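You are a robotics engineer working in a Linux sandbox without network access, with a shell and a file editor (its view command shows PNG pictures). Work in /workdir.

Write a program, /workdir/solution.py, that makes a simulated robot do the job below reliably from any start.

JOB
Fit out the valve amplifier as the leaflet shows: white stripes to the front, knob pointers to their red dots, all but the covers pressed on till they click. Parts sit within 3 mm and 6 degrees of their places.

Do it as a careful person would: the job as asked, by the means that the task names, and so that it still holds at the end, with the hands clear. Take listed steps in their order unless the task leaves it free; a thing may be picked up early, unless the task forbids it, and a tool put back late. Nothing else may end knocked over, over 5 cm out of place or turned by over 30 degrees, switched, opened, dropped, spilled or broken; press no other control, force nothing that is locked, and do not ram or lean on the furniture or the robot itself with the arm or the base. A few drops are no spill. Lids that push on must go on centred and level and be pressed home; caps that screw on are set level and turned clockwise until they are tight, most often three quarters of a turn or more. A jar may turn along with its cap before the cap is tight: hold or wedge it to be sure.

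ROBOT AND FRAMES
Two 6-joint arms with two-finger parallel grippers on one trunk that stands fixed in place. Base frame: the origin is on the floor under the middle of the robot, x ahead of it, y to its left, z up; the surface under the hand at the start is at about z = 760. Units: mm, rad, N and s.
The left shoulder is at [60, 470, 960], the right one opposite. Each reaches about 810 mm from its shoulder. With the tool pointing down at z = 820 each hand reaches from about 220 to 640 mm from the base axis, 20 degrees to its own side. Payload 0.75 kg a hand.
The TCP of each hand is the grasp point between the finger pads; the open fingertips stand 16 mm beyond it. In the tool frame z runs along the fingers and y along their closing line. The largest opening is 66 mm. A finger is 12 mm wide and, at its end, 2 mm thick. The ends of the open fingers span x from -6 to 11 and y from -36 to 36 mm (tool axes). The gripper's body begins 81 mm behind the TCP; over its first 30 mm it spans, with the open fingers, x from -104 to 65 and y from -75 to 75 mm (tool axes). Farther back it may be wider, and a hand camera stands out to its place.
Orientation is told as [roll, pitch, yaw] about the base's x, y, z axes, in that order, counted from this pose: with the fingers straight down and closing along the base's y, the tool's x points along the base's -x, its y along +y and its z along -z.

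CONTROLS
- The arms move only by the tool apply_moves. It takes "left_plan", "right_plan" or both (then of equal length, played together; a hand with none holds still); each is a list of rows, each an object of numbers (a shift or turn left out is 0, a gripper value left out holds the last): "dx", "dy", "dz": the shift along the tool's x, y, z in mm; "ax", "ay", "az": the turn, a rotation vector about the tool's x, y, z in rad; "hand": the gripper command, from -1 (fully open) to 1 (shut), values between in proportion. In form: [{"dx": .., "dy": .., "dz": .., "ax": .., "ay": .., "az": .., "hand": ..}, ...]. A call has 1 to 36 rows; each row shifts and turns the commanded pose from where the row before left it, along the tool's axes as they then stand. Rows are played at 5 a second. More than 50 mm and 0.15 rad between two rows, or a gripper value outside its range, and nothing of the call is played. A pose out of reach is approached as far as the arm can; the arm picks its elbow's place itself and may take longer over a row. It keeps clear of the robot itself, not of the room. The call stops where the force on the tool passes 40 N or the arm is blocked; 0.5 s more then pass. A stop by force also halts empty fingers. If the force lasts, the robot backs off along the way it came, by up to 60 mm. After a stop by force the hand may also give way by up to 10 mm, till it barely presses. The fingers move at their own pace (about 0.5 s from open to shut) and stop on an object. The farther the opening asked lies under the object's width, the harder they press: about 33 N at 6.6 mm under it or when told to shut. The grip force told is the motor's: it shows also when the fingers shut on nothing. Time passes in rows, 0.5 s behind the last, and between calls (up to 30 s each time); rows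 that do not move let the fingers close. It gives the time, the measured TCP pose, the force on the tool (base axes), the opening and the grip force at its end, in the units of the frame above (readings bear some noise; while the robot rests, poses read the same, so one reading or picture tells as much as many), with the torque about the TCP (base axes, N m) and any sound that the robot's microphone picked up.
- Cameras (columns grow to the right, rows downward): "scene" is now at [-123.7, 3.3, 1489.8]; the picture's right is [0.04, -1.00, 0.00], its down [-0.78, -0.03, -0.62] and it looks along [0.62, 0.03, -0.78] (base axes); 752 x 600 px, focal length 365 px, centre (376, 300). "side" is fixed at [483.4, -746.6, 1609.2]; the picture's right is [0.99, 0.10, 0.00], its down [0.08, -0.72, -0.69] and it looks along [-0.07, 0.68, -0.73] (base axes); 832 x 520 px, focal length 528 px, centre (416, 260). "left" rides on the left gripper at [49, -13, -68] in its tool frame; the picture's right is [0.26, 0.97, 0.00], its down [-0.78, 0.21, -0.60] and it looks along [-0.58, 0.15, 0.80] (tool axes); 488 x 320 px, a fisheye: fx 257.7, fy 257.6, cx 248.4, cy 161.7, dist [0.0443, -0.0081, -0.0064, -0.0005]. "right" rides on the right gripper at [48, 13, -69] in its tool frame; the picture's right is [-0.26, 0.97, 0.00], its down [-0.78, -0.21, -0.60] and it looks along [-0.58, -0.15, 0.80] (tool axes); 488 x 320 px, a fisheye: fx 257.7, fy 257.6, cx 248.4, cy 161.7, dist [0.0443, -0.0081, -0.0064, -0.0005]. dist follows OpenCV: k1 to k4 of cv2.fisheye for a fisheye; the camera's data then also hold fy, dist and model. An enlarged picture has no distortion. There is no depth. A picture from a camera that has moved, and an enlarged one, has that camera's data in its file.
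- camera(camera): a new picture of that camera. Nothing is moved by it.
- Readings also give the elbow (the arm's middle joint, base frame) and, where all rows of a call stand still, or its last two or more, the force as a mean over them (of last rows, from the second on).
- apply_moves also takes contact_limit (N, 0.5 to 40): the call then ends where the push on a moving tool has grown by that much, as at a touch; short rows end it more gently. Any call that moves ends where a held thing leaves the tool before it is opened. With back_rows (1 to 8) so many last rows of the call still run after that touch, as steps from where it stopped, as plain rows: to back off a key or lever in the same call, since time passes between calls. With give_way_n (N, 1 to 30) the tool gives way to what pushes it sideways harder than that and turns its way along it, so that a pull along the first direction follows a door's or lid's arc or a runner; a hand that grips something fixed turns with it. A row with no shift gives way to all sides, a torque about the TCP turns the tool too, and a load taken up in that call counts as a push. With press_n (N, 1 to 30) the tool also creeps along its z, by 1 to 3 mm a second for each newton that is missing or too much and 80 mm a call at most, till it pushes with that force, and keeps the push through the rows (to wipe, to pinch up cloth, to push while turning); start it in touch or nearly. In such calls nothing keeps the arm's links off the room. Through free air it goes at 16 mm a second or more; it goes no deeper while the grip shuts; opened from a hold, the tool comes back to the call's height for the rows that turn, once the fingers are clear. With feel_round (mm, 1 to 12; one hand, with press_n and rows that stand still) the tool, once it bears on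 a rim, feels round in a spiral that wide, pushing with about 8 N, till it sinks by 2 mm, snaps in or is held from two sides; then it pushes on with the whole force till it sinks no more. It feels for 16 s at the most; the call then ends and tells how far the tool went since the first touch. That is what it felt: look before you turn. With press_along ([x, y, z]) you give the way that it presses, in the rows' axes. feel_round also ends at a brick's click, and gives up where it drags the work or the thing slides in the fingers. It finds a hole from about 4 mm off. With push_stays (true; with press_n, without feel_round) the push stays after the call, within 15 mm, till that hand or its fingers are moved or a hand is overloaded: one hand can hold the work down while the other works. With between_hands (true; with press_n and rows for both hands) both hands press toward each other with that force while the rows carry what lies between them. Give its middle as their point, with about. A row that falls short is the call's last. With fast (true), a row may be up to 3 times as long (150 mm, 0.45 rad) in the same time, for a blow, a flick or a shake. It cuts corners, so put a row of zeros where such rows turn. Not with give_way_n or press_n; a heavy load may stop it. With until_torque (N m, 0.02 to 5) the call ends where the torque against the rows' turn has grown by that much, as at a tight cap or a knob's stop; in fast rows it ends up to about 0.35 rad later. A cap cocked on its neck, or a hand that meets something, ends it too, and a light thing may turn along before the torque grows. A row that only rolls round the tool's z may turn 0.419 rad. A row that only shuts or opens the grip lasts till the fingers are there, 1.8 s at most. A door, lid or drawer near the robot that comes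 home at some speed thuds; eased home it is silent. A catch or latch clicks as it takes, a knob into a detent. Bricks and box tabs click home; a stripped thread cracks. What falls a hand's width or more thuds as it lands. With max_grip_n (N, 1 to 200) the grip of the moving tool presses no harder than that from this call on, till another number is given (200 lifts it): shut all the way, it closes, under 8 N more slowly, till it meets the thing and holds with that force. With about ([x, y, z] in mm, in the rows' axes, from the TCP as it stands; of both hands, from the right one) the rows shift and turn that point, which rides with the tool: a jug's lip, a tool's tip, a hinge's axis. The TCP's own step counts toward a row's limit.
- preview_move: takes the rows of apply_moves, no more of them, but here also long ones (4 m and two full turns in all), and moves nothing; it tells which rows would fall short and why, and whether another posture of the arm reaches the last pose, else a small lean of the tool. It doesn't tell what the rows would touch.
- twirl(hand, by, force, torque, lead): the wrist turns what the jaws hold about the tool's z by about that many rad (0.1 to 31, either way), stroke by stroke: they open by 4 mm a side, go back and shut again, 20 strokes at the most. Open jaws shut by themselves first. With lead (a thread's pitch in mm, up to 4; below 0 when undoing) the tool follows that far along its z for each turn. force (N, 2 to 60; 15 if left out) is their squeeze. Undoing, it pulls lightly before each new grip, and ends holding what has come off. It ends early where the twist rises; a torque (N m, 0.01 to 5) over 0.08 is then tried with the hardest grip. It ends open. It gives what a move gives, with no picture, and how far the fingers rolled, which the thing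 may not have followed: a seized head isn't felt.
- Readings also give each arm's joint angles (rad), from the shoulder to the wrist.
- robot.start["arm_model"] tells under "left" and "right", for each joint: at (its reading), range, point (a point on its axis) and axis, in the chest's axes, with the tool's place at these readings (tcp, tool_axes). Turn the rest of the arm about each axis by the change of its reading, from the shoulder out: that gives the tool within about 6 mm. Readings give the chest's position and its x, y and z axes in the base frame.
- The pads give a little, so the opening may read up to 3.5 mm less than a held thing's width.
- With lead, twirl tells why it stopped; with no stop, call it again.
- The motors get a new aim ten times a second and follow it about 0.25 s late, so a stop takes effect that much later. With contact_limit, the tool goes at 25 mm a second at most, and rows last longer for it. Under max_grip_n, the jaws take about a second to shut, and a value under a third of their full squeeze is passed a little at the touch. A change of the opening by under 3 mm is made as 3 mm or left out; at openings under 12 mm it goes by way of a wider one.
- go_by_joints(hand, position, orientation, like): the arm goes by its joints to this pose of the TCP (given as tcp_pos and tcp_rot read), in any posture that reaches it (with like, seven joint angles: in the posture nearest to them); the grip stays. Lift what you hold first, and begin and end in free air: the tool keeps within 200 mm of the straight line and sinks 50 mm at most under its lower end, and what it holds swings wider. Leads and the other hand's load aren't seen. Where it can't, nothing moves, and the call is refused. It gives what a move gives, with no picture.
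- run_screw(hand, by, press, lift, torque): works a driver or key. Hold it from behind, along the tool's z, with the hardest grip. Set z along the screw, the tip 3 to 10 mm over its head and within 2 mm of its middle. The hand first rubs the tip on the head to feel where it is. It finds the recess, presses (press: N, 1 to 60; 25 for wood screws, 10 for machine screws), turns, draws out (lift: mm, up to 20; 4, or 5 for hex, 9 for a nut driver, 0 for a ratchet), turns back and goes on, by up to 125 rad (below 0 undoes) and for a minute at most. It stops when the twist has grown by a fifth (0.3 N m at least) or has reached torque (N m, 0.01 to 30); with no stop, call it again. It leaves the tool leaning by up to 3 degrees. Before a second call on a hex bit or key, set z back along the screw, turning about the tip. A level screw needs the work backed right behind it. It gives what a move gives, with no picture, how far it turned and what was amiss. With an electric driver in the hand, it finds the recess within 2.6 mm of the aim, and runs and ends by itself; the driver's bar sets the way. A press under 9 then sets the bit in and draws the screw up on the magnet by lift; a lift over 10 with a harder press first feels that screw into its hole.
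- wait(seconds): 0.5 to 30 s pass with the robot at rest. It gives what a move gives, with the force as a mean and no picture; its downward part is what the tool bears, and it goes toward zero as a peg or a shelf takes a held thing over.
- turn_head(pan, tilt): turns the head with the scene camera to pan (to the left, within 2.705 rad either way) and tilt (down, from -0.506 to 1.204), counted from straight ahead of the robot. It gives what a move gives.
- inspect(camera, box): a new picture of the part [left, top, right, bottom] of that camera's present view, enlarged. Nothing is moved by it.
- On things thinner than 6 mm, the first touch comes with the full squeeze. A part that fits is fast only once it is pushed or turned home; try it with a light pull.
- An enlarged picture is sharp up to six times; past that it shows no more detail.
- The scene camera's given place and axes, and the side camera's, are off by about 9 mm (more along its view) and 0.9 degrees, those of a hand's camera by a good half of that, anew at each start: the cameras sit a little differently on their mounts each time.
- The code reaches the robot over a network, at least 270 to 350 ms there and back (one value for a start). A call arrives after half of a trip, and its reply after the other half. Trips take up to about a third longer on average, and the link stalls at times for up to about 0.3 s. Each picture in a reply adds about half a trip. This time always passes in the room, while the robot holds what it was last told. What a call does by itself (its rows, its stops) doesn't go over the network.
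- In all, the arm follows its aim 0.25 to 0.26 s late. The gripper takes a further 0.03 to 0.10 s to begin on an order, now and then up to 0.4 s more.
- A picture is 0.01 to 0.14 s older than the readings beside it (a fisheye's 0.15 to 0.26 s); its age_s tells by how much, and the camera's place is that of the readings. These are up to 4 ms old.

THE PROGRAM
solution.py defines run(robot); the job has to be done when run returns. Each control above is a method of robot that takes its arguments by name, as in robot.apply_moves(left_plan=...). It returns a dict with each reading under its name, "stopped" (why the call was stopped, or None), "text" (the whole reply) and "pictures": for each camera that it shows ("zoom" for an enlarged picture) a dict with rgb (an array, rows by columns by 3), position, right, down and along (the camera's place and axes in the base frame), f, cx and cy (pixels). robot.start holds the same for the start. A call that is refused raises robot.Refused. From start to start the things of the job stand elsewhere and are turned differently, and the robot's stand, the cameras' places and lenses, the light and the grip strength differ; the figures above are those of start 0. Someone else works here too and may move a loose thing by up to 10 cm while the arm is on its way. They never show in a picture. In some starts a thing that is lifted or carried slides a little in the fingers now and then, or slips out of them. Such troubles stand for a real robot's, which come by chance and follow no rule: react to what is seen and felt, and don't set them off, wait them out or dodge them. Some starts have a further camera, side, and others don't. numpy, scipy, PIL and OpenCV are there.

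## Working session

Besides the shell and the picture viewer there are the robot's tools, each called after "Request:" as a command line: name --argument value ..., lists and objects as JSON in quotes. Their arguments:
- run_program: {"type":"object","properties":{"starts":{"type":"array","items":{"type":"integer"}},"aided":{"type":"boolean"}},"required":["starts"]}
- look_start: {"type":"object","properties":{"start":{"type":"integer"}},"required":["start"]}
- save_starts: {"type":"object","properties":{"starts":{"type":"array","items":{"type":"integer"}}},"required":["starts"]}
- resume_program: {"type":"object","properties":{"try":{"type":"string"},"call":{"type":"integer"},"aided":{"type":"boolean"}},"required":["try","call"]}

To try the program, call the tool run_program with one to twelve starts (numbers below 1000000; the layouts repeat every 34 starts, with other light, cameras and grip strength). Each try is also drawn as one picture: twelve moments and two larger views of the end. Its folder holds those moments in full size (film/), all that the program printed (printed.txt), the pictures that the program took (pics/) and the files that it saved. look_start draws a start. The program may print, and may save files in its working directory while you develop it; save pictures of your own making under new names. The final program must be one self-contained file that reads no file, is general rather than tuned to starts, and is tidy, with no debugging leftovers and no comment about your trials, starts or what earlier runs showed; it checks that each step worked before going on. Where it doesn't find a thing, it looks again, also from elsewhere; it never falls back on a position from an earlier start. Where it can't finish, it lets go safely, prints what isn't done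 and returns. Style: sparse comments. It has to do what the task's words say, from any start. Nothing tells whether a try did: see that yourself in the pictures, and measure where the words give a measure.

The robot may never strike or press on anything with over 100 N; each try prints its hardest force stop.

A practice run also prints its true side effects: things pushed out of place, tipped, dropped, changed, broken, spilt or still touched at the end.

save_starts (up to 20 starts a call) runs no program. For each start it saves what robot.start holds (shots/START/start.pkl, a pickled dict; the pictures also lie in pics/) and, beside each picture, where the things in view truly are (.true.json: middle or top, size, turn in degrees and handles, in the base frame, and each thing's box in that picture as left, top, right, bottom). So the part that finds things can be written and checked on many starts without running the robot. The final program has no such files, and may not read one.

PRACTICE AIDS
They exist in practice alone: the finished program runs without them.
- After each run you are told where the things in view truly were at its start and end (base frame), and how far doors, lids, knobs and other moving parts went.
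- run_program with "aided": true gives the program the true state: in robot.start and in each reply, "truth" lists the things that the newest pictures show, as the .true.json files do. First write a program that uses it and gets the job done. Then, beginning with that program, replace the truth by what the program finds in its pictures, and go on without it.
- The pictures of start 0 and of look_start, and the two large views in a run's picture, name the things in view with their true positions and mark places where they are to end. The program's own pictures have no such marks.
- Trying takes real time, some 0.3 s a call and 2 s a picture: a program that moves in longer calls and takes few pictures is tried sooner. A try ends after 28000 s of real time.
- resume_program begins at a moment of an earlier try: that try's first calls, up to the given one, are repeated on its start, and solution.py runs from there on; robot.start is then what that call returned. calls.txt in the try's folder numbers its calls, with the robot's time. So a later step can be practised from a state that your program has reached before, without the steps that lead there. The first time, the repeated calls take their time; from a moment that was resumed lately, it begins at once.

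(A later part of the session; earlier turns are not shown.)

```bash
cd /workdir && ls && cat b.sh && wc -l src/*.py dev/*.py
```

```text
b.sh
dev
pics
runs
shots
solution.py
src
start0
sv
v
cd /workdir; cat src/*.py dev/debug.py dev/${1:-e6}.py > solution.py && python3 -c "import solution"
   228 src/a_base.py
   164 src/b_arm.py
   240 src/c_parts.py
   175 src/d_vision.py
   227 src/e_search.py
   437 src/f_plan.py
   206 src/g_rig.py
   588 src/h_job.py
    63 dev/debug.py
    18 dev/e10.py
    16 dev/e11.py
    20 dev/e12.py
    24 dev/e13.py
    16 dev/e14.py
    26 dev/e2.py
    26 dev/e3.py
    29 dev/e4.py
    57 dev/e5.py
    16 dev/e6.py
    30 dev/e7.py
    24 dev/e8.py
     9 dev/e9.py
     6 dev/ed.py
    30 dev/fake.py
    10 dev/j.py
    30 dev/kin.py
    94 dev/lib.py
    24 dev/mk11.py
   101 dev/rig0.py
    13 dev/t_find.py
     7 dev/t_find2.py
    89 dev/vis.py
    45 dev/x0.py
  3088 total
```

```bash
cd /workdir && cat src/h_job.py | head -420
```

```text
# ---------------------------------------------------------------- keeping track of the parts

WORK_AREA = plane_grid(10 * X, (240, 560), CELL)
ANY_PART = [block(shift(), (-200, 250), (-550, 550), (0, 115))]
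FORCES = np.array([8, 16, 23, 29, 35, 41, 46, 51])


class Watcher(Rig):
    searches = 0

    def missing(self):
        kinds = [slot.kind for slot in SLOTS]
        for part in self.loose + self.fitted + [arm.part for arm in self.arms if arm.part]:
            kinds.remove(part.kind)
        return kinds

    def overview(self):
        self.park(*self.arms)
        return [self.look(None, np.array([10, y, 30.0]), 380) for y in (310, -290)]

    def still_there(self, part, views):
        fit = fit_edges(part.kind, part.pose, views, self.things(part), shift(*part.centre), (3, 3, 0.3, 1, 1, 4))
        self.note_still(part, fit)  #dbg
        if fit.count < 50:
            return True
        if fit.share > 0.25 and not part.upright and norm((fit.pose - part.pose)[:3, 3]) > 3:
            part.pose = fit.pose
        return fit.share > 0.22 and norm((fit.pose - part.pose)[:3, 3]) < 5

    def survey(self, needed):
        """Checks that the loose parts lie where they did, and searches for those that don't."""
        views, known = self.overview(), len(self.loose)
        self.loose = [part for part in self.loose if self.still_there(part, views)]
        if len(self.loose) == known and needed not in self.missing():
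            return
        for _ in range(3 if self.searches == 0 else 1):
            self.search(views + [self.look(None, 30 * Z, 380)])
            if not self.missing():
                break

    def search(self, views):
        self.searches += 1
        for arm in self.arms:
            ground = plane_grid(np.array([0, 290 * arm.side, 30]), (140, 140), 35).reshape(-1, 3)
            views += self.look_around(arm, ground, 260, 8, self.things(), ANY_PART)
            self.travel(arm, PARK, ANY_PART)
        self.mats = [Part(kind, find_mat(kind, side, views, self.things(*self.mats)).pose) for kind, side in ((TRAY, 1), (MAT, -1))]
        self.loose += find_parts(views, self.missing(), self.things(), WORK_AREA)
        self.note_survey(views)  #dbg

    def track_tray(self, arm, spot):
        """Follows the tray and what lies on it after it may have swung about this spot; tells how far the spot is lifted."""
        tray = self.mats[0]
        views = [self.look(arm), self.look(None, tray.centre, 330)]
        fits = [fit_edges(TRAY, shift(*spot) @ turn(2, yaw) @ shift(*-spot) @ tray.pose, views, self.things(tray), shift(*spot),
                          (3, 3, 4, 2, 2, 2)) for yaw in (0, 0.06, -0.06, 0.12, -0.12)]
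        fit = max(fits, key=lambda each: each.share)
        lift = apply(fit.pose @ inverse(tray.pose), spot)[2] - spot[2]
        self.say("tray", fit.share, fit.count, nudge_of(inverse(tray.pose) @ fit.pose), lift, arm.force)  #dbg
        if fit.share < 0.25:
            return 0.0
        motion = shift(*fit.pose[:2, 3]) @ turn(2, np.arctan2(fit.pose[1, 0], fit.pose[0, 0])) @ inverse(tray.pose)
        for each in [part for part in self.loose if tray.solids()[0].distance(part.centre * [1, 1, 0] + Z) < 0] + [tray]:
            each.pose = motion @ each.pose
        return lift

    def study(self, part):
        """Looks at a lying part from nearby, to tell its ends apart and to find its mark."""
        arm, solids = self.arms[int(part.centre[1] < 0)], self.things(part)
        views = [self.look(None, part.centre, 200)]
        views[0].slack = 2.0
        axis = apply(part.pose, np.linspace(0, part.kind.length, 5)[:, None] * Z)
        views += self.look_around(arm, axis, 160, 4, solids, zoom=(part.centre, part.kind.length + 70))
        sighting = polish(part.kind, part.pose, views, solids)
        self.note_fit(part, sighting.fit, views)  #dbg
        if sighting.fit.share < 0.25:
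            self.loose.remove(part)
            raise Setback("the part is no longer there")
        part.forget_mark()
        adopt_fit(part, sighting.fit, solids)
        self.say("study", sighting.score, part.keyed, part.closed_end)  #dbg

    def measure(self, part, cameras, axes, spread):
        """Fits the part to new pictures; cameras maps each arm (None: the scene) to how far it may be off.

        Tells whether its mark was seen, or None if the part wasn't.
        """
        views = []
        for arm, slack in cameras.items():
            views.append(self.look(arm, part.centre, 0.6 * part.kind.length + 60 if arm else 200))
            views[-1].slack = slack
        solids, fits = self.things(part), []
        for wider in (1, 2.5, 4):
            if not fits or fits[-1].share < 0.36:
                fits.append(fit_edges(part.kind, part.pose, views, solids, axes, wider * np.array(spread)))
        fit = fits[np.argmax([each.share - 0.03 * i for i, each in enumerate(fits)])]
        if fit.share < 0.4 and any(arm.part is part for arm in self.arms):
            swung = [fit_edges(part.kind, axes @ turn(1, angle) @ inverse(axes) @ part.pose, views, solids, axes, 2 * np.array(spread))
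                     for angle in np.arange(1, 24) * PI / 12]
            fit = max([fit] + [each for each in swung if each.share > max(0.36, fit.share + 0.1) and each.count > 40],
                      key=lambda each: each.share)
        self.note_fit(part, fit, views)  #dbg
        return adopt_fit(part, fit, solids) if fit.share > 0.27 else None

    def holding(self, arm, kind):
        return abs(arm.width + 1.5 - 2 * kind.radius) < 3.5 or kind is RECTIFIER and 26 < arm.width < 36

    def check_hold(self, arm, trust_scene=False):
        """Measures how the part lies in the hand; tells whether its mark was seen."""
        part = arm.part
        if not self.holding(arm, part.kind):
            raise Setback("the part slipped out")
        part.pose = arm.pose @ arm.hold
        cameras = {arm: 0.8, None: 0.2} if trust_scene else {arm: 0.3, None: 1.5}
        marked = self.measure(part, cameras, arm.pose @ PAD, (2, 1.2, 2, 1.5, 5, 1.5))
        if marked is None:
            raise Setback("the part is not where the hand took it")
        arm.hold = inverse(arm.pose) @ part.pose
        return marked


# ---------------------------------------------------------------- handling the parts

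def axis_change(kind, before, after):
    """The least motion that takes a part from one pose to another, ignoring a round part's spin."""
    if kind is COVER:
        return after @ inverse(before)
    swing = Rotation.from_rotvec(np.cross(before[:3, 2], after[:3, 2])).as_matrix()
    return frame(swing, after[:3, 3] - swing @ before[:3, 3])


def far_apart(a, b):
    change = nudge_of(inverse(a) @ b)
    return norm(change[:3]) > 15 or norm(change[3:]) > 20


def centred(kind, hold):
    """The pose that a part takes in the tool's frame as the fingers shut on it."""
    pivot = apply(hold, apply(inverse(hold), PAD[:3, 3]) * Z)
    if kind is COVER:
        face = hold[:3, abs(hold[1, :3]).argmax()]
        swing = np.cross(face * np.sign(face[1]), Y)
    else:
        swing = np.cross(hold[:3, 2], unit(hold[:3, 2] * [1, 0, 1]))
    return shift(*pivot * [1, 0, 1]) @ nudge(np.r_[0, 0, 0, 100 * swing]) @ shift(*-pivot) @ hold


def top_of(part):
    return max(solid.surface(6)[:, 2].max() for solid in part.solids())


class Handler(Watcher):
    def grasp(self, arm, part, grasp):
        """Comes down on a part that stands or lies free, and shuts the fingers on it."""
        solids = self.obstacles(part)
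        purpose = min(("pick", "tight pick"), key=lambda each: pick_costs(arm, part, grasp[None], solids, each)[0])
        tool, before = part.pose @ grasp, part.pose
        up, over = way_out(tool), top_of(part) - tool[2, 3]
        self.park(self.other(arm))
        self.grip(arm, opening_for(part.kind, purpose))
        self.travel(arm, arm.joints_for(moved(tool, up * max(35, over + 28))))
        spread = (3, 3, 1, 1, 1, 5) if part.upright else (3, 3, 1, 3, 3, 6)
        if self.measure(part, {arm: 0.1, None: 2.0}, shift(*part.centre), spread) is None:
            self.loose = [each for each in self.loose if each is not part]
            raise Setback("the part is no longer there")
        planned, tool = tool, axis_change(part.kind, before, part.pose) @ tool
        if norm((tool - planned)[:3, 3]) > 6:
            raise Setback("the part has moved")
        self.glide(arm, moved(tool, up * max(12, over + 19)))
        untouched = self.glide(arm, tool, 6, free=False, contact_limit=18) and arm.force[2] < 8
        self.say("pick", purpose, nudge_of(inverse(tool) @ arm.pose), arm.force)  #dbg
        if untouched:
            self.settle(arm, tool, within=1.3)
        if norm((arm.pose - tool)[:3, 3]) < 6:
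            self.grip(arm, 0)
        self.say("width", arm.width)  #dbg
        if not self.holding(arm, part.kind):
            part.failures += 1
            self.grip(arm, opening_for(part.kind, purpose))
            self.glide(arm, moved(arm.pose, 45 * up))
            raise Setback("the grasp failed")
        self.loose, self.fitted = ([each for each in parts if each is not part] for parts in (self.loose, self.fitted))
        arm.part, arm.hold = part, centred(part.kind, inverse(arm.pose) @ part.pose)

    def work_loose(self, arm):
        """Wobbles a wedged part under a light pull, until it rises without the tray."""
        start, foot = arm.pose, arm.part.pose[:3, 3]
        steps = np.arange(1, 36)
        leans = np.minimum(np.minimum(steps, 35 - steps) / 3, 1)
        for count in range(1, 17):
            raised = shift(z=min(1 + 3 * count, 15))
            self.follow(arm, arm.joints_for(raised @ wobble(foot, (-1) ** count * steps * PI / 6, leans) @ start), free=False)
            trial = count >= 5 and count % 2
            if trial:
                self.glide(arm, shift(z=25) @ start, 3, free=False)
            self.say("wobble", count, (arm.pose - start)[:3, 3], arm.width)  #dbg
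            if self.track_tray(arm, foot) < 3 and trial and arm.force[2] > -7.5 or not self.holding(arm, arm.part.kind):
                return
        self.glide(arm, shift(z=8) @ start, 3, free=False)
        self.release(arm, self.loose)
        raise Setback("the part is stuck in the tray")

    def pick(self, arm, part, grasp):
        self.grasp(arm, part, grasp)
        if wedged(part, self.mats[0]):
            self.work_loose(arm)
        self.glide(arm, moved(arm.pose, 30 * way_out(arm.pose)), 6)
        self.check_hold(arm)

    def shove(self, arm, part, start):
        """Slides a lying part along its axis with the shut fingers."""
        tool, way = part.pose @ start, shove_way(part, 1 if start[2, 3] < part.kind.length / 2 else -1)
        self.park(self.other(arm))
        self.grip(arm, 0)
        self.travel(arm, arm.joints_for(moved(tool, 50 * way_out(tool))))
        if self.glide(arm, tool, 6, free=False, contact_limit=18):
            self.glide(arm, moved(tool, way + (RUN_UP - 5) * unit(way)), 4, free=False, contact_limit=18)
        gone = (arm.pose - tool)[:3, 3] @ unit(way)
        self.say("SHOVE", part.kind.name, part.centre, way, gone, tool[:3, 2], tool[:3, 1], arm.force)  #dbg
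        part.pose = moved(part.pose, max(gone - (RUN_UP - 5), 0) * unit(way))
        part.failures = 0
        self.glide(arm, moved(tool, max(gone - 12, 0) * unit(way)), 4)
        self.glide(arm, moved(arm.pose, 45 * way_out(tool)))

    def release(self, arm, among):
        part = arm.part
        arm.part, part.pose = None, arm.pose @ arm.hold
        among.append(part)
        self.grip(arm, opening_for(part.kind, "place"))
        self.glide(arm, moved(arm.pose, max(30, top_of(part) - arm.pose[2, 3] + 28) * way_out(arm.pose)))

    def hand_over(self, giver, grasp, meeting):
        part, taker = giver.part, self.other(giver)
        opening = opening_for(part.kind, "handover")
        self.park(taker)
        self.travel(giver, giver.joints_for(meeting @ inverse(giver.hold)))
        self.grip(taker, opening)
        self.travel(taker, taker.joints_for(meeting @ grasp @ shift(z=-STAND_OFF)))
        part.pose = giver.pose @ giver.hold
        if not self.holding(giver, part.kind):
            raise Setback("the part slipped out")
        if self.measure(part, {taker: 0.1, giver: 1.5, None: 1.5}, giver.pose @ PAD, (2, 2, 2, 2, 5, 2)) is None:
            raise Setback("the part is not where the hand took it")
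        giver.hold = inverse(giver.pose) @ part.pose
        tool = axis_change(part.kind, meeting, part.pose) @ meeting @ grasp
        if far_apart(tool, meeting @ grasp):
            raise Setback("the part sits in the hand otherwise than planned")
        self.glide(taker, tool @ shift(z=-28))
        self.glide(taker, tool, 6, free=False, contact_limit=22)
        self.say("meet", nudge_of(inverse(tool) @ taker.pose))  #dbg
        if norm((taker.pose - tool)[:3, 3]) < 7:
            self.settle(taker, tool, within=1.3, weights=1, tries=2)
            self.grip(taker, 0)
        self.say("widths", giver.width, taker.width)  #dbg
        keeper, leaver = (taker, giver) if self.holding(taker, part.kind) else (giver, taker)
        hold = centred(part.kind, inverse(keeper.pose) @ giver.pose @ giver.hold)
        keeper.part, keeper.hold, leaver.part = part, hold, None
        self.grip(leaver, opening)
        self.glide(leaver, leaver.pose @ shift(z=-STAND_OFF))
        self.park(leaver)
        self.check_hold(keeper)

    def lower(self, arm, slot, blind=False):
        """Lowers the held part into a slot, feeling for the way in; tells whether its mark was seen last."""
        def tool(height):
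            return shift(*offset[:2], height) @ slot.pose @ inverse(arm.hold)

        offsets = np.r_[np.zeros((2, 3)), 1.5 * circle(np.arange(6) * PI / 3), 3 * circle(np.arange(8) * PI / 4)]
        offset, marked = offsets[0], False
        self.park(self.other(arm))
        self.travel(arm, arm.joints_for(tool(slot.entry + 16)))
        self.clicked = False
        for attempt, offset in enumerate(offsets):
            if attempt in (0, 1, 2, 8) and not blind:
                marked = self.check_hold(arm, trust_scene=abs(slot.pose[1, 3]) < 135)
                if far_apart(arm.pose, tool(slot.entry + 16)) or joint_margin(arm.joints_for(tool(0))) < -0.05:
                    raise Setback("the part sits in the hand otherwise than planned")
            if blind and not slot.entry:
                break
            self.glide(arm, tool(slot.entry + 6), 5)
            self.settle(arm, tool(slot.entry + 3), arm.hold[:3, 3], within=0.7, weights=(1, 1, 0.3), tries=4)
            if not slot.entry:
                break
            self.glide(arm, tool(slot.entry - 4.5), 2.5, free=False)
            self.say("probe", attempt, nudge_of(inverse(shift(z=slot.entry) @ slot.pose) @ arm.pose @ arm.hold), arm.force)  #dbg
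            if (arm.pose @ arm.hold - slot.pose)[2, 3] < slot.entry - 2.7:
                break
            self.glide(arm, tool(slot.entry + 14), 5)
        else:
            raise Setback("it would not go in")
        self.glide(arm, tool(1 if slot.entry else 0), 4, free=False, contact_limit=20)
        self.say("down", nudge_of(inverse(slot.pose) @ arm.pose @ arm.hold), arm.force)  #dbg
        return marked

    def press(self, arm, point, forces=FORCES):
        """Pushes this point of the tool straight down (or pulls it up) with growing force, until a click or pop."""
        start, trim, clicked = arm.pose, 0, self.clicked
        for force in forces:
            q = arm.joints_for(shift(z=arm.pose[2, 3] - start[2, 3]) @ start)
            trim = trim + 0.6 * (q - arm.q)
            load = arm.load_from(q, point, force * Z)
            arm.heading = np.clip(-load / 0.3, -1, 1)
            done = self.play(arm, arm.rows(np.linspace(arm.aim, q + trim - arm.lag(q, load), 4)[1:]))
            self.note_press(arm, force, start)  #dbg
            if self.clicked != clicked or not done or norm(arm.force) > 35 or norm((arm.pose - start)[:3, 3] * [1, 1, 0.6]) > 4:
                break
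        arm.heading = np.zeros(6)
        self.play(arm, arm.rows(np.linspace(arm.aim, arm.q - arm.lag(arm.q), 4)[1:]))

    def push_home(self, part):
        """Presses on the top of a part that stands in its place."""
        opening = 22 if part.kind is SHIELD else 13
        tilts = np.repeat([0, 0.12, -0.12, 0.25, -0.25], 24)
        tools = (shift(*part.pose[:2, 3], top_of(part)) @ turn(2, np.arange(120) * PI / 12) @ turn(1, PI + tilts)
                 @ shift(*-FINGERTIPS))
        costs = np.array([access_costs(arm, tools, 25, opening, self.obstacles(part)) + 20 * abs(tilts)
                          + norm(arm.base[:2, 3] - part.centre[:2]) / 200 for arm in self.arms])
        if costs.min() == np.inf:
            raise Setback("its top is out of reach")
        arm, tool = self.arms[costs.min(1).argmin()], tools[costs.min(0).argmin()]
        self.grip(arm, opening)
        self.travel(arm, arm.joints_for(moved(tool, 25 * Z)))
        self.settle(arm, moved(tool, 5 * Z), FINGERTIPS, weights=(1, 1, 0.3))
        self.glide(arm, tool, 2.5, free=False)
        self.press(arm, FINGERTIPS)
        self.glide(arm, moved(tool, 30 * Z))

    def take_hold(self, part, angle):
        """Grasps a part that stands in its place, with room to turn it by this angle."""
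        solids, choices = self.obstacles(part), []
        for arm in self.arms:
            poses, costs = pick_options(arm, part, solids)
            costs = costs + 10 * (1 + poses[:, 2, 2])
            for share in (0.25, 0.5, 0.75, 1):
                turned = turn(2, share * angle) @ poses
                costs += pick_costs(arm, part, turned, solids, "place") / 4
                costs[abs(arm.joints_for(part.pose @ turned) - arm.joints_for(part.pose @ poses)).max(1) > 2.5] = np.inf
            choices += [(cost, arm, pose) for cost, pose in zip(costs, poses) if cost < np.inf]
        if not choices:
            raise Setback("there is no room to turn it")
        _, arm, grasp = min(choices, key=lambda choice: choice[0])
        self.grasp(arm, part, grasp)
        return arm

    def pull_off(self, part, slot):
        arm = self.take_hold(part, 0)
        start, self.clicked = arm.pose, True
        self.press(arm, arm.hold[:3, 3], -FORCES)
        if self.clicked:
            arm.hold = inverse(arm.pose) @ part.pose
            self.release(arm, self.fitted)
        else:
            self.glide(arm, moved(start, (slot.entry + 16) * Z), 4)

    def twist(self, part, angle):
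        arm = self.take_hold(part, angle)
        turns = turn(2, np.linspace(0, angle, int(abs(angle) / 0.06) + 3)[1:])
        self.follow(arm, arm.joints_for(arm.pose @ arm.hold @ turns @ inverse(arm.hold)), free=False)
        self.release(arm, self.fitted)

    def set_aside(self, arm, keep_free=(), blind=False):
        slot = resting_place(arm, self.mats, self.obstacles(), keep_free)
        if slot is None:
            raise Setback("there is no room to put the part down")
        self.say("ASIDE", arm.part.kind.name, slot.pose[:3, 3], slot.entry)  #dbg
        self.lower(arm, slot, blind)
        self.release(arm, self.loose)


def yaw_error(part, slot):
    turned = inverse(slot.pose) @ part.pose
    return 0.0 if part.kind in (COVER, SHIELD) else np.arctan2(turned[1, 0], turned[0, 0])


# ---------------------------------------------------------------- the job

ATTEMPTS = 12


class Job(Handler):
    def __init__(self, robot):
        super().__init__(robot)
        self.done = {}

    def planner(self, slot):
        return Planner(self.arms, slot, self.obstacles(), self.scene.pose[:3, 3], self.rng)

    def holder(self):
        return next((arm for arm in self.arms if arm.part), None)

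    def cornered(self, part):
        """Whether the part lies so close to the chassis that it has to be slid out first."""
        if part.upright or part.centre[2] > DECK_Z or distance_to(CHASSIS, part.centre) > part.kind.radius + 16:
            return False
        solids = self.obstacles(*self.loose)
        return part.failures > 1 or all(pick_options(arm, part, solids).costs.min(initial=np.inf) > 14 for arm in self.arms)

    def options(self, part, *without):
        find = wobble_options if wedged(part, self.mats[0]) else shove_options if self.cornered(part) else pick_options
        return {arm: start for arm in self.arms if len((start := find(arm, part, self.obstacles(part, *without))).costs)}

    def choose(self, slot):
        """The loose part that suits this slot best, as against the last slot of its kind."""
        planners = [self.planner(slot), self.planner([each for each in SLOTS if each.kind is slot.kind][-1])]

        def rank(part):
            starts = self.options(part)
            here, there = (min((min(planner.direct(arm, start).cost, start.costs.min() + 8) for arm, start in starts.items()),
                               default=500) for planner in planners)
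            return here - 0.8 * there + 3 * part.failures

        parts = [part for part in self.loose if part.kind is slot.kind]
        if not parts:
            raise Setback("the part was not found")
        return min(parts, key=rank)

    def make_room(self, part):
        """Moves away a neighbour that keeps the fingers from the part."""
        near = [each for each in self.loose if each is not part and norm(each.centre - part.centre) < 110]
        free = {each: starts for each in near if not self.cornered(each) and (starts := self.options(each))}
```

```bash
cd /workdir && sed -n 420,600p src/h_job.py; cat dev/e6.py dev/debug.py dev/sum.sh
```

```text
        free = {each: starts for each in near if not self.cornered(each) and (starts := self.options(each))}
        for count in (1, 2, 3):
            choices = []
            for group in combinations(near, count):
                if free.keys() & group and (starts := self.options(part, *group)):
                    cost, _, grasp = cheapest(starts)
                    cost += 6 / sum(len(start.costs) for start in starts.values())
                    cost += sum(3 * each.failures + 4 * (not each.upright) + 6 * wedged(each, self.mats[0]) for each in group)
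                    choices += [(cost + cheapest(free[each])[0], each, grasp) for each in group if each in free]
            if choices:
                _, blocker, grasp = min(choices, key=lambda choice: choice[0])
                tool = part.pose @ grasp
                needed = [s for rise in (0, 15) for s in gripper_solids(moved(tool, rise * way_out(tool)), 2 * part.kind.radius, 13)]
                _, arm, grasp = cheapest(free[blocker])
                self.say("BLOCKER", count, blocker.kind.name, blocker.centre)  #dbg
                blocker.failures += 1
                self.pick(arm, blocker, grasp)
                self.set_aside(arm, needed)
                return
        raise Setback("the fingers cannot get at the part")

    def fetch(self, slot):
        """Picks up a part for the slot, after clearing the way to it."""
        for _ in range(5):
            self.survey(slot.kind)
            part = self.choose(slot)
            if not part.upright:
                self.study(part)
            starts = self.options(part)
            if not starts:
                self.make_room(part)
                continue
            _, arm, grasp = cheapest(starts)
            if self.cornered(part):
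                self.shove(arm, part, grasp)
                continue
            plan = self.planner(slot).plan(starts, part.keyed)
            if plan.cost < (14 if part.kind is KNOB else np.inf):
                self.note_plan(part, plan)  #dbg
                arm, grasp = plan.arm, plan.grasps[0]
            return self.pick(arm, part, grasp)
        raise Setback("the fingers cannot get at the part")

    def deliver(self, slot):
        """Brings the held part into the slot, or puts it down where that is the way to a better grasp."""
        planner, part = self.planner(slot), self.holder().part
        for _ in range(6):
            arm = self.holder()
            for _ in range(3):
                if not part.keyed and (q := planner.showing(arm, inverse(arm.hold))) is not None:
                    self.travel(arm, q)
                    self.check_hold(arm)
            held = inverse(arm.hold)[None]
            plan = planner.plan({arm: Grasps(held, np.zeros(1))}, part.keyed)
            if part.kind is KNOB and part.keyed and plan.cost > 10:
                cost, spot = planner.stopover(arm, held[0])
                if cost < plan.cost:
                    self.say("STOPOVER", cost, plan.cost, spot.pose[:3, 3])  #dbg
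                    self.lower(arm, spot)
                    return self.release(arm, self.loose)
            if plan.cost == np.inf:
                break
            self.note_plan(part, plan)  #dbg
            if plan.meeting is not None:
                self.hand_over(arm, plan.grasps[1], plan.meeting)
                continue
            marked = self.lower(arm, Slot(slot.kind, seat_poses(slot)[planner.place_costs(arm, held).argmin()], slot.entry))
            if part.kind in (COVER, KNOB) or not marked:
                self.press(arm, arm.hold[:3, 3], (4,))
            elif not self.clicked:
                self.press(arm, arm.hold[:3, 3])
            return self.release(arm, self.fitted)
        self.set_aside(self.holder())

    def look_at_seat(self, part, slot):
        self.park(*self.arms)
        part.pose = slot.pose @ turn(2, yaw_error(part, slot))
        return self.measure(part, {None: 0.1}, slot.pose, (0.4, 0.4, 2, 0.5, 0.5, 1))

    def finish(self, part, slot):
        """Looks at the part in its place, and turns and presses it until it sits right."""
        twists = pushes = 0
        for _ in range(9):
            marked = self.look_at_seat(part, slot)
            offset, error = (part.pose - slot.pose)[:3, 3], yaw_error(part, slot)
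            self.say("CHECK", part.kind.name, marked, self.clicked, offset, np.degrees(error))  #dbg
            if marked is None or norm(offset[:2]) > 3:
                self.fitted.remove(part)
                raise Setback("the part is not in its place")
            fast = self.clicked or part.kind is COVER or pushes > 1 and offset[2] < 1.3
            if fast and abs(error) > np.radians(4.6):
                self.pull_off(part, slot)
                raise Setback("the part clicked home askew")
            if not fast and twists < 4 and (not marked or abs(error) > np.radians(2 + 0.4 * twists)):
                self.twist(part, -np.clip(error, -1.7, 1.7))
                twists += 1
            elif not fast or offset[2] > 2:
                self.push_home(part)
                pushes += 1
            else:
                return
        raise Setback("the part does not sit right")

    def recover(self, let_go):
        for arm in self.arms:
            if arm.part and not self.holding(arm, arm.part.kind):
                arm.part = None
        for blind in (False, True):
            if let_go and self.holder():
                with suppress(Setback, self.robot.Refused):
                    self.set_aside(self.holder(), blind=blind)

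    def fit(self, slot):
        part, trouble = self.done.pop(slot, None), "no way to its place was found"
        for attempt in range(1, ATTEMPTS + 1):
            try:
                if part not in self.fitted:
                    if self.holder() and self.holder().part.kind is not slot.kind:
                        self.set_aside(self.holder())
                    if not self.holder():
                        self.fetch(slot)
                    part = self.holder().part
                    self.deliver(slot)
                if part in self.fitted:
                    self.finish(part, slot)
                    self.done[slot] = part
                    return
            except (Setback, self.robot.Refused) as setback:
                trouble = str(setback)
                self.say("SETBACK", slot.kind.name, trouble)  #dbg
                self.recover(let_go=attempt % 3 == 0)
        raise Setback(f"{slot.kind.name}: {trouble}")

    def review(self):
        """Looks over the fitted parts, and mends any that has come loose."""
        self.popped = False
        for slot, part in list(self.done.items()):
            if part.kind is DRIVER and distance_to(self.things(part), part.centre) < 0:
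                continue
            height = part.pose[2, 3]
            gone = self.look_at_seat(part, slot) is None
            self.say("FINAL", part.kind.name, gone, (part.pose - slot.pose)[:3, 3], np.degrees(yaw_error(part, slot)), part.pose[2, 3] - height)  #dbg
            if gone or part.pose[2, 3] > height + 0.7 or abs(yaw_error(part, slot)) > np.radians(5.2):
                self.clicked = False
                self.fit(slot)

    def stand_back(self):
        """Puts down what is still held and takes both hands away from the work."""
        self.recover(let_go=True)
        for arm in self.arms:
            with suppress(Setback, self.robot.Refused):
                self.park(arm)


def run(robot):
    job = Job(robot)
    try:
        job.start_up()
    except (Setback, robot.Refused) as setback:
        print(f"Nothing is fitted: {setback}.")
        return
    try:
        for slot in SLOTS:
            job.fit(slot)
            if job.popped or slot is SLOTS[-1]:
                job.review()
    except (Setback, robot.Refused) as setback:
        print(f"Stopped at the {setback}. Not fitted: {', '.join(slot.kind.name for slot in SLOTS if slot not in job.done)}.")
    job.stand_back()
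ATTEMPTS=7
def run(robot):
    s=Debug(robot)
    try:
        s.start_up()
        for slot in SLOTS:
            if s.robot.last['t']>3600:return
            try:
                s.fit(slot)
                if s.popped or slot is SLOTS[-1]:s.review()
            except Setback as e:
                s.say('GAVE UP',e);s.stand_back()
                if s.holder():return
        s.stand_back()
    except Exception:s.say(traceback.format_exc())
    finally:s.save()
import sys,pickle,time,traceback
np.set_printoptions(suppress=True,linewidth=200)
def from_truth(views,truth,W):
    K={k.name:k for k in(COVER,CAPACITOR,RECTIFIER,POWER,DRIVER,KNOB,SHIELD)};parts=[];A=[];B=[]
    truth=[t for t in truth if t['name'] in K]
    for t in sorted(truth,key=lambda t:(t['tilt']>30,t['size'][2])):
        k=K[t['name']];c=apply(W,t['centre'])
        if A:
            w=1/(norm(np.array(A)-c)+50)**2;c=c+w@(np.array(B)-A)/w.sum()*[1,1,0]
        vs=[v for v in views if v.inside(v.project(c),15) and (v.dist is None or norm(v.pose[:3,3]-c)<520)];S=CHASSIS+[s for p in parts for s in p.solids()]
        if t['tilt']<30:
            f=fit_edges(k,shift(*c)@turn(2,np.radians(t['yaw']))@shift(z=-k.length/2),vs,S,shift(*c),np.array([4,4,1,1,1,3.]))
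        else:
            fs=[fit_edges(k,shift(*c)@turn(2,h)@turn(1,np.radians(t['tilt']))@shift(z=-k.length/2),vs[:4],S,shift(*c),np.array([2,2,1,2,2,12.])) for h in np.arange(16)*PI/8]
            f=max(fs,key=lambda f:f.share);f=fit_edges(k,f.pose,vs,S,shift(*c),np.array([2,2,1,3,3,5.]))
        p=Part(k,f.pose);adopt_fit(p,f,S);p.share=f.share;p.truth=t;parts.append(p)
        if t['tilt']<30:A.append(apply(W,t['centre']));B.append(p.centre)
    return parts
class Spy:
    def __init__(s,robot,job):s.r=robot;s.n=s.np=0;s.job=job;s.start=robot.start;s.Refused=robot.Refused;s.last=robot.start;s.truth=robot.start.get('truth')
    def __getattr__(s,n):
        def f(**k):
            s.n+=1;r=getattr(s.r,n)(**k);s.np+=len(r.get('pictures') or {})
            if 't' in r:s.last=r
            if r.get('truth'):s.truth=r['truth']
            if n in('apply_moves','go_by_joints','wait'):
                ex=[l for l in r['text'].split('\n') if not l.startswith(('t:','left_','right_','chest','head','stops so far','hardest press','left joints','right joints'))]
                if s.n%150==0:s.job.save()
                if ex:s.job.say('TEXT',n[:4],*[l[:110] for l in ex])
            return r
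        return f
class Debug(Job):
    def __init__(s,robot):
        s.f=open('notes.txt','w');s.log=[];s.fits=[];s.servo=[];s.presses=[];s.extra={};s.t0=time.process_time()
        super().__init__(Spy(robot,s))
    def say(s,*a):
        print(' '.join(f"[{s.robot.last['t']:.0f}|{time.process_time()-s.t0:.0f}] {' '.join(str(np.round(x,2 if np.size(x)==1 else 1) if isinstance(x,(np.ndarray,float,np.floating)) else x) for x in a)}".split()),file=s.f,flush=True)
    def note_view(s,v,pic):
        pic=dict(pic);pic.pop('rgb');pic['call']=s.robot.np-1;v.n=len(s.log)
        s.log.append(dict(cam=v.camera,tag=[f.name for f in traceback.extract_stack()[-6:-2]],t=s.robot.last['t'],pic=pic,pose=v.pose,tools=[b.pose for b in s.arms],qs=[b.q for b in s.arms],widths=[b.width for b in s.arms],truth=s.robot.truth))
    def note_fit(s,part,fit,views):
        m=''
        if part.kind not in(COVER,SHIELD) and fit.count:
            sc,w=mark_contrast(part.kind,fit,s.things(part));m=f'mark {(sc.argmax()+180)%360-180} {sc.max():.2f}'
        s.say(' fit',len(s.fits),nudge_of(inverse(part.pose)@fit.pose),fit.share,fit.count,m,*[norm((p-fit.pose)[:3,3]) for p in fit.by_view.values()])
        s.fits.append(dict(kind=part.kind.name,start=part.pose,pose=fit.pose,views=[v.n for v in views],slack=[v.slack for v in views],by={v.n:p for v,p in fit.by_view.items()},others=[(p.kind.name,p.pose) for p in s.loose+s.fitted+s.mats if p is not part]))
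    def note_servo(s,a,path):
        s.servo.append(dict(arm=a.name,q=a.q,aim=a.aim,heading=a.heading,step=path[-1]-path[max(len(path)-2,0)],goal=path[-1],t=s.robot.last['t'],err=nudge_of(inverse(a.pose_at(path[-1]))@a.pose),werr=(a.pose-a.pose_at(path[-1]))[:3,3],n=len(path),load=a.part and a.part.kind.name,F=a.force,T=s.robot.last[a.name+'_ft_torque']))
    def note_press(s,a,force,start):
        s.presses.append(dict(arm=a.name,q=a.q,aim=a.aim,heading=a.heading,force=force,F=a.force,T=s.robot.last[a.name+'_ft_torque'],hold=a.hold,start=start,pose=a.pose))
        s.say('  press',force,(a.pose-start)[:3,3],nudge_of(a.pose@inverse(start))[3:],'F',a.force)
    def note_plan(s,part,plan):
        s.say('PLAN',part.kind.name,part.centre,'up' if part.upright else 'lying',part.keyed,plan.arm.name,plan.cost,*[f'h{apply(g,PAD[:3,3])[2]:.0f}/t{np.degrees(np.arccos(np.clip(-g[2,2],-1,1))):.0f}' for g in plan.grasps])
    def note_still(s,part,fit):
        d=norm((fit.pose-part.pose)[:3,3]);s.extra.setdefault('still',[]).append((part.kind.name,part.pose,fit.pose,fit.share,fit.count,len(s.log)))
        if fit.count>=50 and (fit.share<.24 or d>4):s.say('STILL?',part.kind.name,part.centre,fit.share,fit.count,d)
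    def note_survey(s,views):
        s.extra.setdefault('surveys',[]).append(dict(views=[v.n for v in views],loose=[(p.kind.name,p.pose) for p in s.loose],fitted=[(p.kind.name,p.pose) for p in s.fitted],mats=[p.pose for p in s.mats]))
        s.say('SURVEY missing',*[k.name for k in s.missing()],'min',min([p.score for p in s.loose if hasattr(p,'score')],default=0.),'mats',*[np.r_[m.centre[:2],np.degrees(np.arctan2(m.pose[1,0],m.pose[0,0]))] for m in s.mats])
    def truthW(s):
        o=np.mean([a.base[:3,3]-a.shoulder[:3,3] for a in s.arms],0);return shift(o[0],o[1],-760)
    def save(s):
        pickle.dump(dict(log=s.log,fits=s.fits,servo=s.servo,presses=s.presses,W=s.truthW(),arms=[(a.base,a.offsets,a.mount) for a in s.arms],truth=s.robot.start.get('truth'),**s.extra),open('log.pkl','wb'))
for r in /workdir/runs/$1*; do echo "== ${r##*/} placed $(grep -c CHECK $r/notes.txt) $(tail -1 $r/notes.txt | cut -c1-40)"; grep -E "SETBACK|GAVE|SURVEY|SHOVE|STOPOVER|BLOCKER|ASIDE|Trace|TEXT" $r/notes.txt | grep -v "heard: snap" | sed 's/ mats.*//' | cut -c1-${2:-130} | awk '{k=$2 $3 $4 $5 $6 $7; if(c[k]++<2)print}' | head -${3:-16}; done
```

```bash
cd /workdir && cat src/g_rig.py; sh b.sh; ls runs | tail -12; df -h . | tail -1
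```

```text
# ---------------------------------------------------------------- moving and looking

TABLE_Z = 760.0
PARK = np.array([-0.1, -0.45, 1.9, 0, 1.55, 0])
# Azimuth, tilt and spin of the tool, and its distance from the chassis.
CALIBRATION_VIEWS = ((0, 0.15, 0, 200), (0.6, 0.45, -0.3, 150), (0.2, 0.5, -1.5, 150), (-0.3, 0.75, -2.6, 170),
                     (-0.6, 0.6, -0.6, 130), (-0.7, 0.3, 0.4, 130), (-0.1, 0.5, 1.5, 130), (0, 0.6, 0, 200))


class Setback(Exception):
    """A step did not work out; the part is tried again."""


class Rig:
    """The robot, with its arms and cameras calibrated against the chassis."""

    def __init__(self, robot):
        self.robot = robot
        self.arms = [Arm(name, robot.start) for name in ("left", "right")]
        self.rng = np.random.default_rng(1)
        self.mats, self.loose, self.fitted = [], [], []
        self.scene = None
        self.clicked = self.popped = False

    def other(self, arm):
        return self.arms[arm is self.arms[0]]

    def things(self, *but):
        return CHASSIS + [s for part in self.mats + self.loose + self.fitted if part not in but for s in part.solids()]

    def obstacles(self, *but):
        return self.things(*but) + BEYOND_WORK_AREA

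    def take(self, reply):
        for arm in self.arms:
            arm.read(reply)
        heard = " ".join(line for line in reply["text"].splitlines() if line.startswith("heard"))
        if sounds := re.findall("snap|click|pop", heard):
            self.clicked = sounds[-1] != "pop"
            self.popped |= "pop" in sounds
        return reply

    def play(self, arm, rows, **options):
        """Plays the rows, lets the arm come to rest and tells whether they ran to their end."""
        for first in range(0, len(rows), 36):
            reply = self.take(self.robot.apply_moves(**{arm.name + "_plan": rows[first:first + 36]}, **options))
            done = not reply["stopped"] and "out of reach" not in reply["text"]
            if not done:
                for each in self.arms if reply["stopped"] else [arm]:
                    each.restart(each.links(each.q)[-1])
                break
        self.take(self.robot.wait(seconds=0.5))
        return done

    def follow(self, arm, path, free=True, **options):
        done = self.play(arm, arm.rows(arm.aims_along(path)), **options)
        if done and free:
            self.note_servo(arm, path)  #dbg
            arm.track_command()
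        return done

    def glide(self, arm, pose, stride=8.0, **options):
        start = arm.pose
        way = nudge_of(inverse(start) @ pose)
        count = int(max(norm(way[:3]) / stride, norm(way[3:]) / 6)) + 2
        path = arm.joints_for(np.array([start @ nudge(way * (i + 1) / count) for i in range(count)]))
        if abs(np.diff(np.r_[[arm.q], path], axis=0)).max() > 0.6:
            raise Setback("the wrist cannot follow")
        return self.follow(arm, path, **options)

    def settle(self, arm, pose, point=np.zeros(3), within=0.8, weights=(1, 1, 0.5), tries=3):
        """Repeats a short move until this point of the tool is where it should be."""
        for _ in range(tries):
            if norm((apply(arm.pose, point) - apply(pose, point)) * weights) < within:
                break
            self.glide(arm, pose)
        self.say("settled", _, apply(arm.pose, point) - apply(pose, point))  #dbg

    def grip(self, arm, opening):
        self.play(arm, [{"hand": float(1 - 2 * opening / FULL_OPENING)}])

    def body(self, arm):
        load = arm.part.kind.solids(arm.pose @ arm.hold) if arm.part else []
        return gripper_solids(arm.pose, arm.width + 2) + arm_solids(arm, arm.q) + load

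    def travel(self, arm, q, keep_out=()):
        load = [s.surface(9) for s in arm.part.kind.solids(arm.hold)] if arm.part else [np.zeros((0, 3))]
        path = route(arm, q, arm.width + 2, [*self.obstacles(), *self.body(self.other(arm)), *keep_out], np.concatenate(load))
        if path is None:
            raise Setback("no free way")
        if not self.follow(arm, path) or abs(arm.q - q).max() > 0.15:
            raise Setback("the arm was stopped on its way")

    def park(self, *arms):
        for arm in arms:
            if abs(arm.q - PARK).max() > 0.1:
                self.travel(arm, PARK)

    def look(self, arm=None, at=None, size=None):
        """A picture from this arm's camera or else the scene camera; enlarged if a place and a size are given."""
        lens, name = (arm.lens, arm.name) if arm else (self.scene, "scene")
        if arm:
            lens.pose = arm.pose @ arm.mount
        if at is None:
            picture = self.robot.camera(camera=name)["pictures"][name]
        else:
            half = min(size / 2 / norm(at - lens.pose[:3, 3]) * lens.focal[0], lens.size[1] / 2)
            half = half * (np.ones(2) if arm else lens.size / lens.size[1])
            middle = np.clip(lens.project(at), half, lens.size - half)
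            box = [int(edge) for edge in np.r_[middle - half, middle + half]]
            picture = self.robot.inspect(camera=name, box=box)["pictures"]["zoom"]
        view = View(picture)
        view.pose, view.camera = lens.pose, name
        for each in self.arms:
            hand = gripper_solids(each.pose, each.width + 2)
            view.robot += hand[:1] if each is arm else hand + arm_solids(each, each.q)
        self.note_view(view, picture)  #dbg
        return view

    def start_up(self):
        for arm in self.arms:
            command = arm.links(arm.aims_along([PARK])[0])[-1]
            pose = arm.shoulder @ command
            angles = Rotation.from_matrix(pose[:3, :3] @ TOOL_DOWN).as_euler("xyz")
            self.take(self.robot.go_by_joints(hand=arm.name, position=pose[:3, 3].tolist(), orientation=angles.tolist(),
                                              like=np.insert(PARK, 2, 0).tolist()))
            arm.restart(command)
        to_chassis = self.find_chassis()
        for arm in self.arms:
            arm.base = to_chassis @ arm.shoulder
        for arm in self.arms:
            self.calibrate_arm(arm)

    def find_chassis(self):
        """Locates the scene camera and returns the rough pose of the robot's base."""
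        for pan in (0.0, 0.3, -0.3):
            self.take(self.robot.turn_head(pan=pan, tilt=0.9))
            self.scene = View(self.robot.camera(camera="scene")["pictures"]["scene"])
            ahead = np.array([430, 600 * pan, TABLE_Z + SOCKET_Z])
            match = match_sockets(socket_candidates(self.look(None, ahead, 450), ahead, (200, 290)), 1000)
            if match is None:
                continue
            model, spots = (points[:, :2] @ [1, 1j] for points in match)
            yaw = np.angle(np.vdot(model - model.mean(), spots - spots.mean()))
            origin = spots.mean() - np.exp(1j * yaw) * model.mean()
            to_chassis = inverse(shift(origin.real, origin.imag, TABLE_Z) @ turn(2, yaw))
            self.scene.pose = to_chassis @ self.scene.told
            view = self.look(None, SOCKET_Z * Z, 220)
            if locate_camera(view):
                self.scene.pose = view.pose
                return to_chassis
        raise Setback("the amplifier was not found")

    def calibrate_arm(self, arm):
        base, mount, sightings = arm.base, arm.mount, []
        outward = turn(2, np.arctan2(-base[1, 3], -base[0, 3])) @ turn(1, -np.arange(0, 0.7, 0.05))
        for azimuth, tilt, spin, distance in CALIBRATION_VIEWS:
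            tools = outward @ turn(2, azimuth * arm.side) @ turn(1, PI - tilt) @ turn(2, spin * arm.side)
            sight = (tools @ arm.mount)[:, :3, :3] @ unit(np.array([0, -0.25, 1]))
            distances = np.maximum(distance, 110 / np.maximum(-sight[:, 2:], 0.3))
            postures = arm.joints_for(moved(tools, SOCKET_Z * Z - sight * distances))
            postures = postures[joint_margin(postures) > 0]
            if len(postures) and self.follow(arm, joint_line(arm, arm.q, postures[0])):
                view = self.look(arm)
                if marks := locate_camera(view):
                    sightings.append((arm.q, view, *marks))
                    calibrate(arm, sightings, base, mount)
        self.follow(arm, joint_line(arm, arm.q, PARK))
        self.say("cal", len(sightings), calibrate(arm, sightings, base, mount))  #dbg
        if len(sightings) < 4:
            raise Setback(f"the {arm.name} camera did not see the amplifier")

    def viewpoints(self, arm, points, distance, count, hiding, keep_out):
        """Postures in which the hand's camera sees the points, from sides that differ as much as they can."""
        cameras = shift(*self.rng.choice(points, 9000).T)
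        cameras[:, :3, :3] = Rotation.from_quat(self.rng.normal(size=(9000, 4))).as_matrix()
        cameras = cameras[cameras[:, 2, 2] < -0.5] @ shift(z=-distance) @ turn(0, -0.2)
        q = arm.joints_for(cameras @ inverse(arm.mount))
        q = q[(awkwardness(q) < 1) & (abs(q[:, 3]) < 1.5)][:350]
        q = q[clearance(arm, q, FULL_OPENING, [*self.obstacles(), *keep_out], limit=21) > 20]
        if not len(q):
            return []
        arm.lens.pose = arm.mount
        open_view = np.float32(~covered(arm.lens, gripper_solids(shift(), FULL_OPENING)[:1]))
        cameras = arm.pose_at(q) @ arm.mount
        rays = unit(cameras[:, None, :3, 3] - points)
        seen = lookup(open_view, arm.lens.pixel(apply(inverse(cameras), points)))
        seen *= (distance_to(hiding, points[:, None] + rays[:, :, None] * RAY_STEPS[8:25, None], 2.0) > 1).all(2)
        worth, chosen = seen * np.minimum(norm(rays - unit(self.scene.pose[:3, 3] - points)), 1), []
        for _ in range(count):
            best = worth.sum(1).argmax()
            worth = worth * (1 - seen[best] * (1 - 0.7 * np.minimum(norm(rays - rays[best]), 1)))
            chosen.append(q[best])
        return sorted(chosen, key=lambda posture: posture[5])

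    def look_around(self, arm, points, distance, count, hiding=(), keep_out=(), zoom=()):
        views = []
        self.park(self.other(arm))
        self.grip(arm, FULL_OPENING)
        for q in self.viewpoints(arm, points, distance, count, hiding, keep_out):
            with suppress(Setback):
                self.travel(arm, q, keep_out)
                views.append(self.look(arm, *zoom))
        return views


029_start7
029_start9
030_start113
030_start114
030_start117
030_start118
030_start119
030_start120
030_start14
030_start19
030_start25
030_start7
/dev/vda        252G  5.7G   76G   7% /
```

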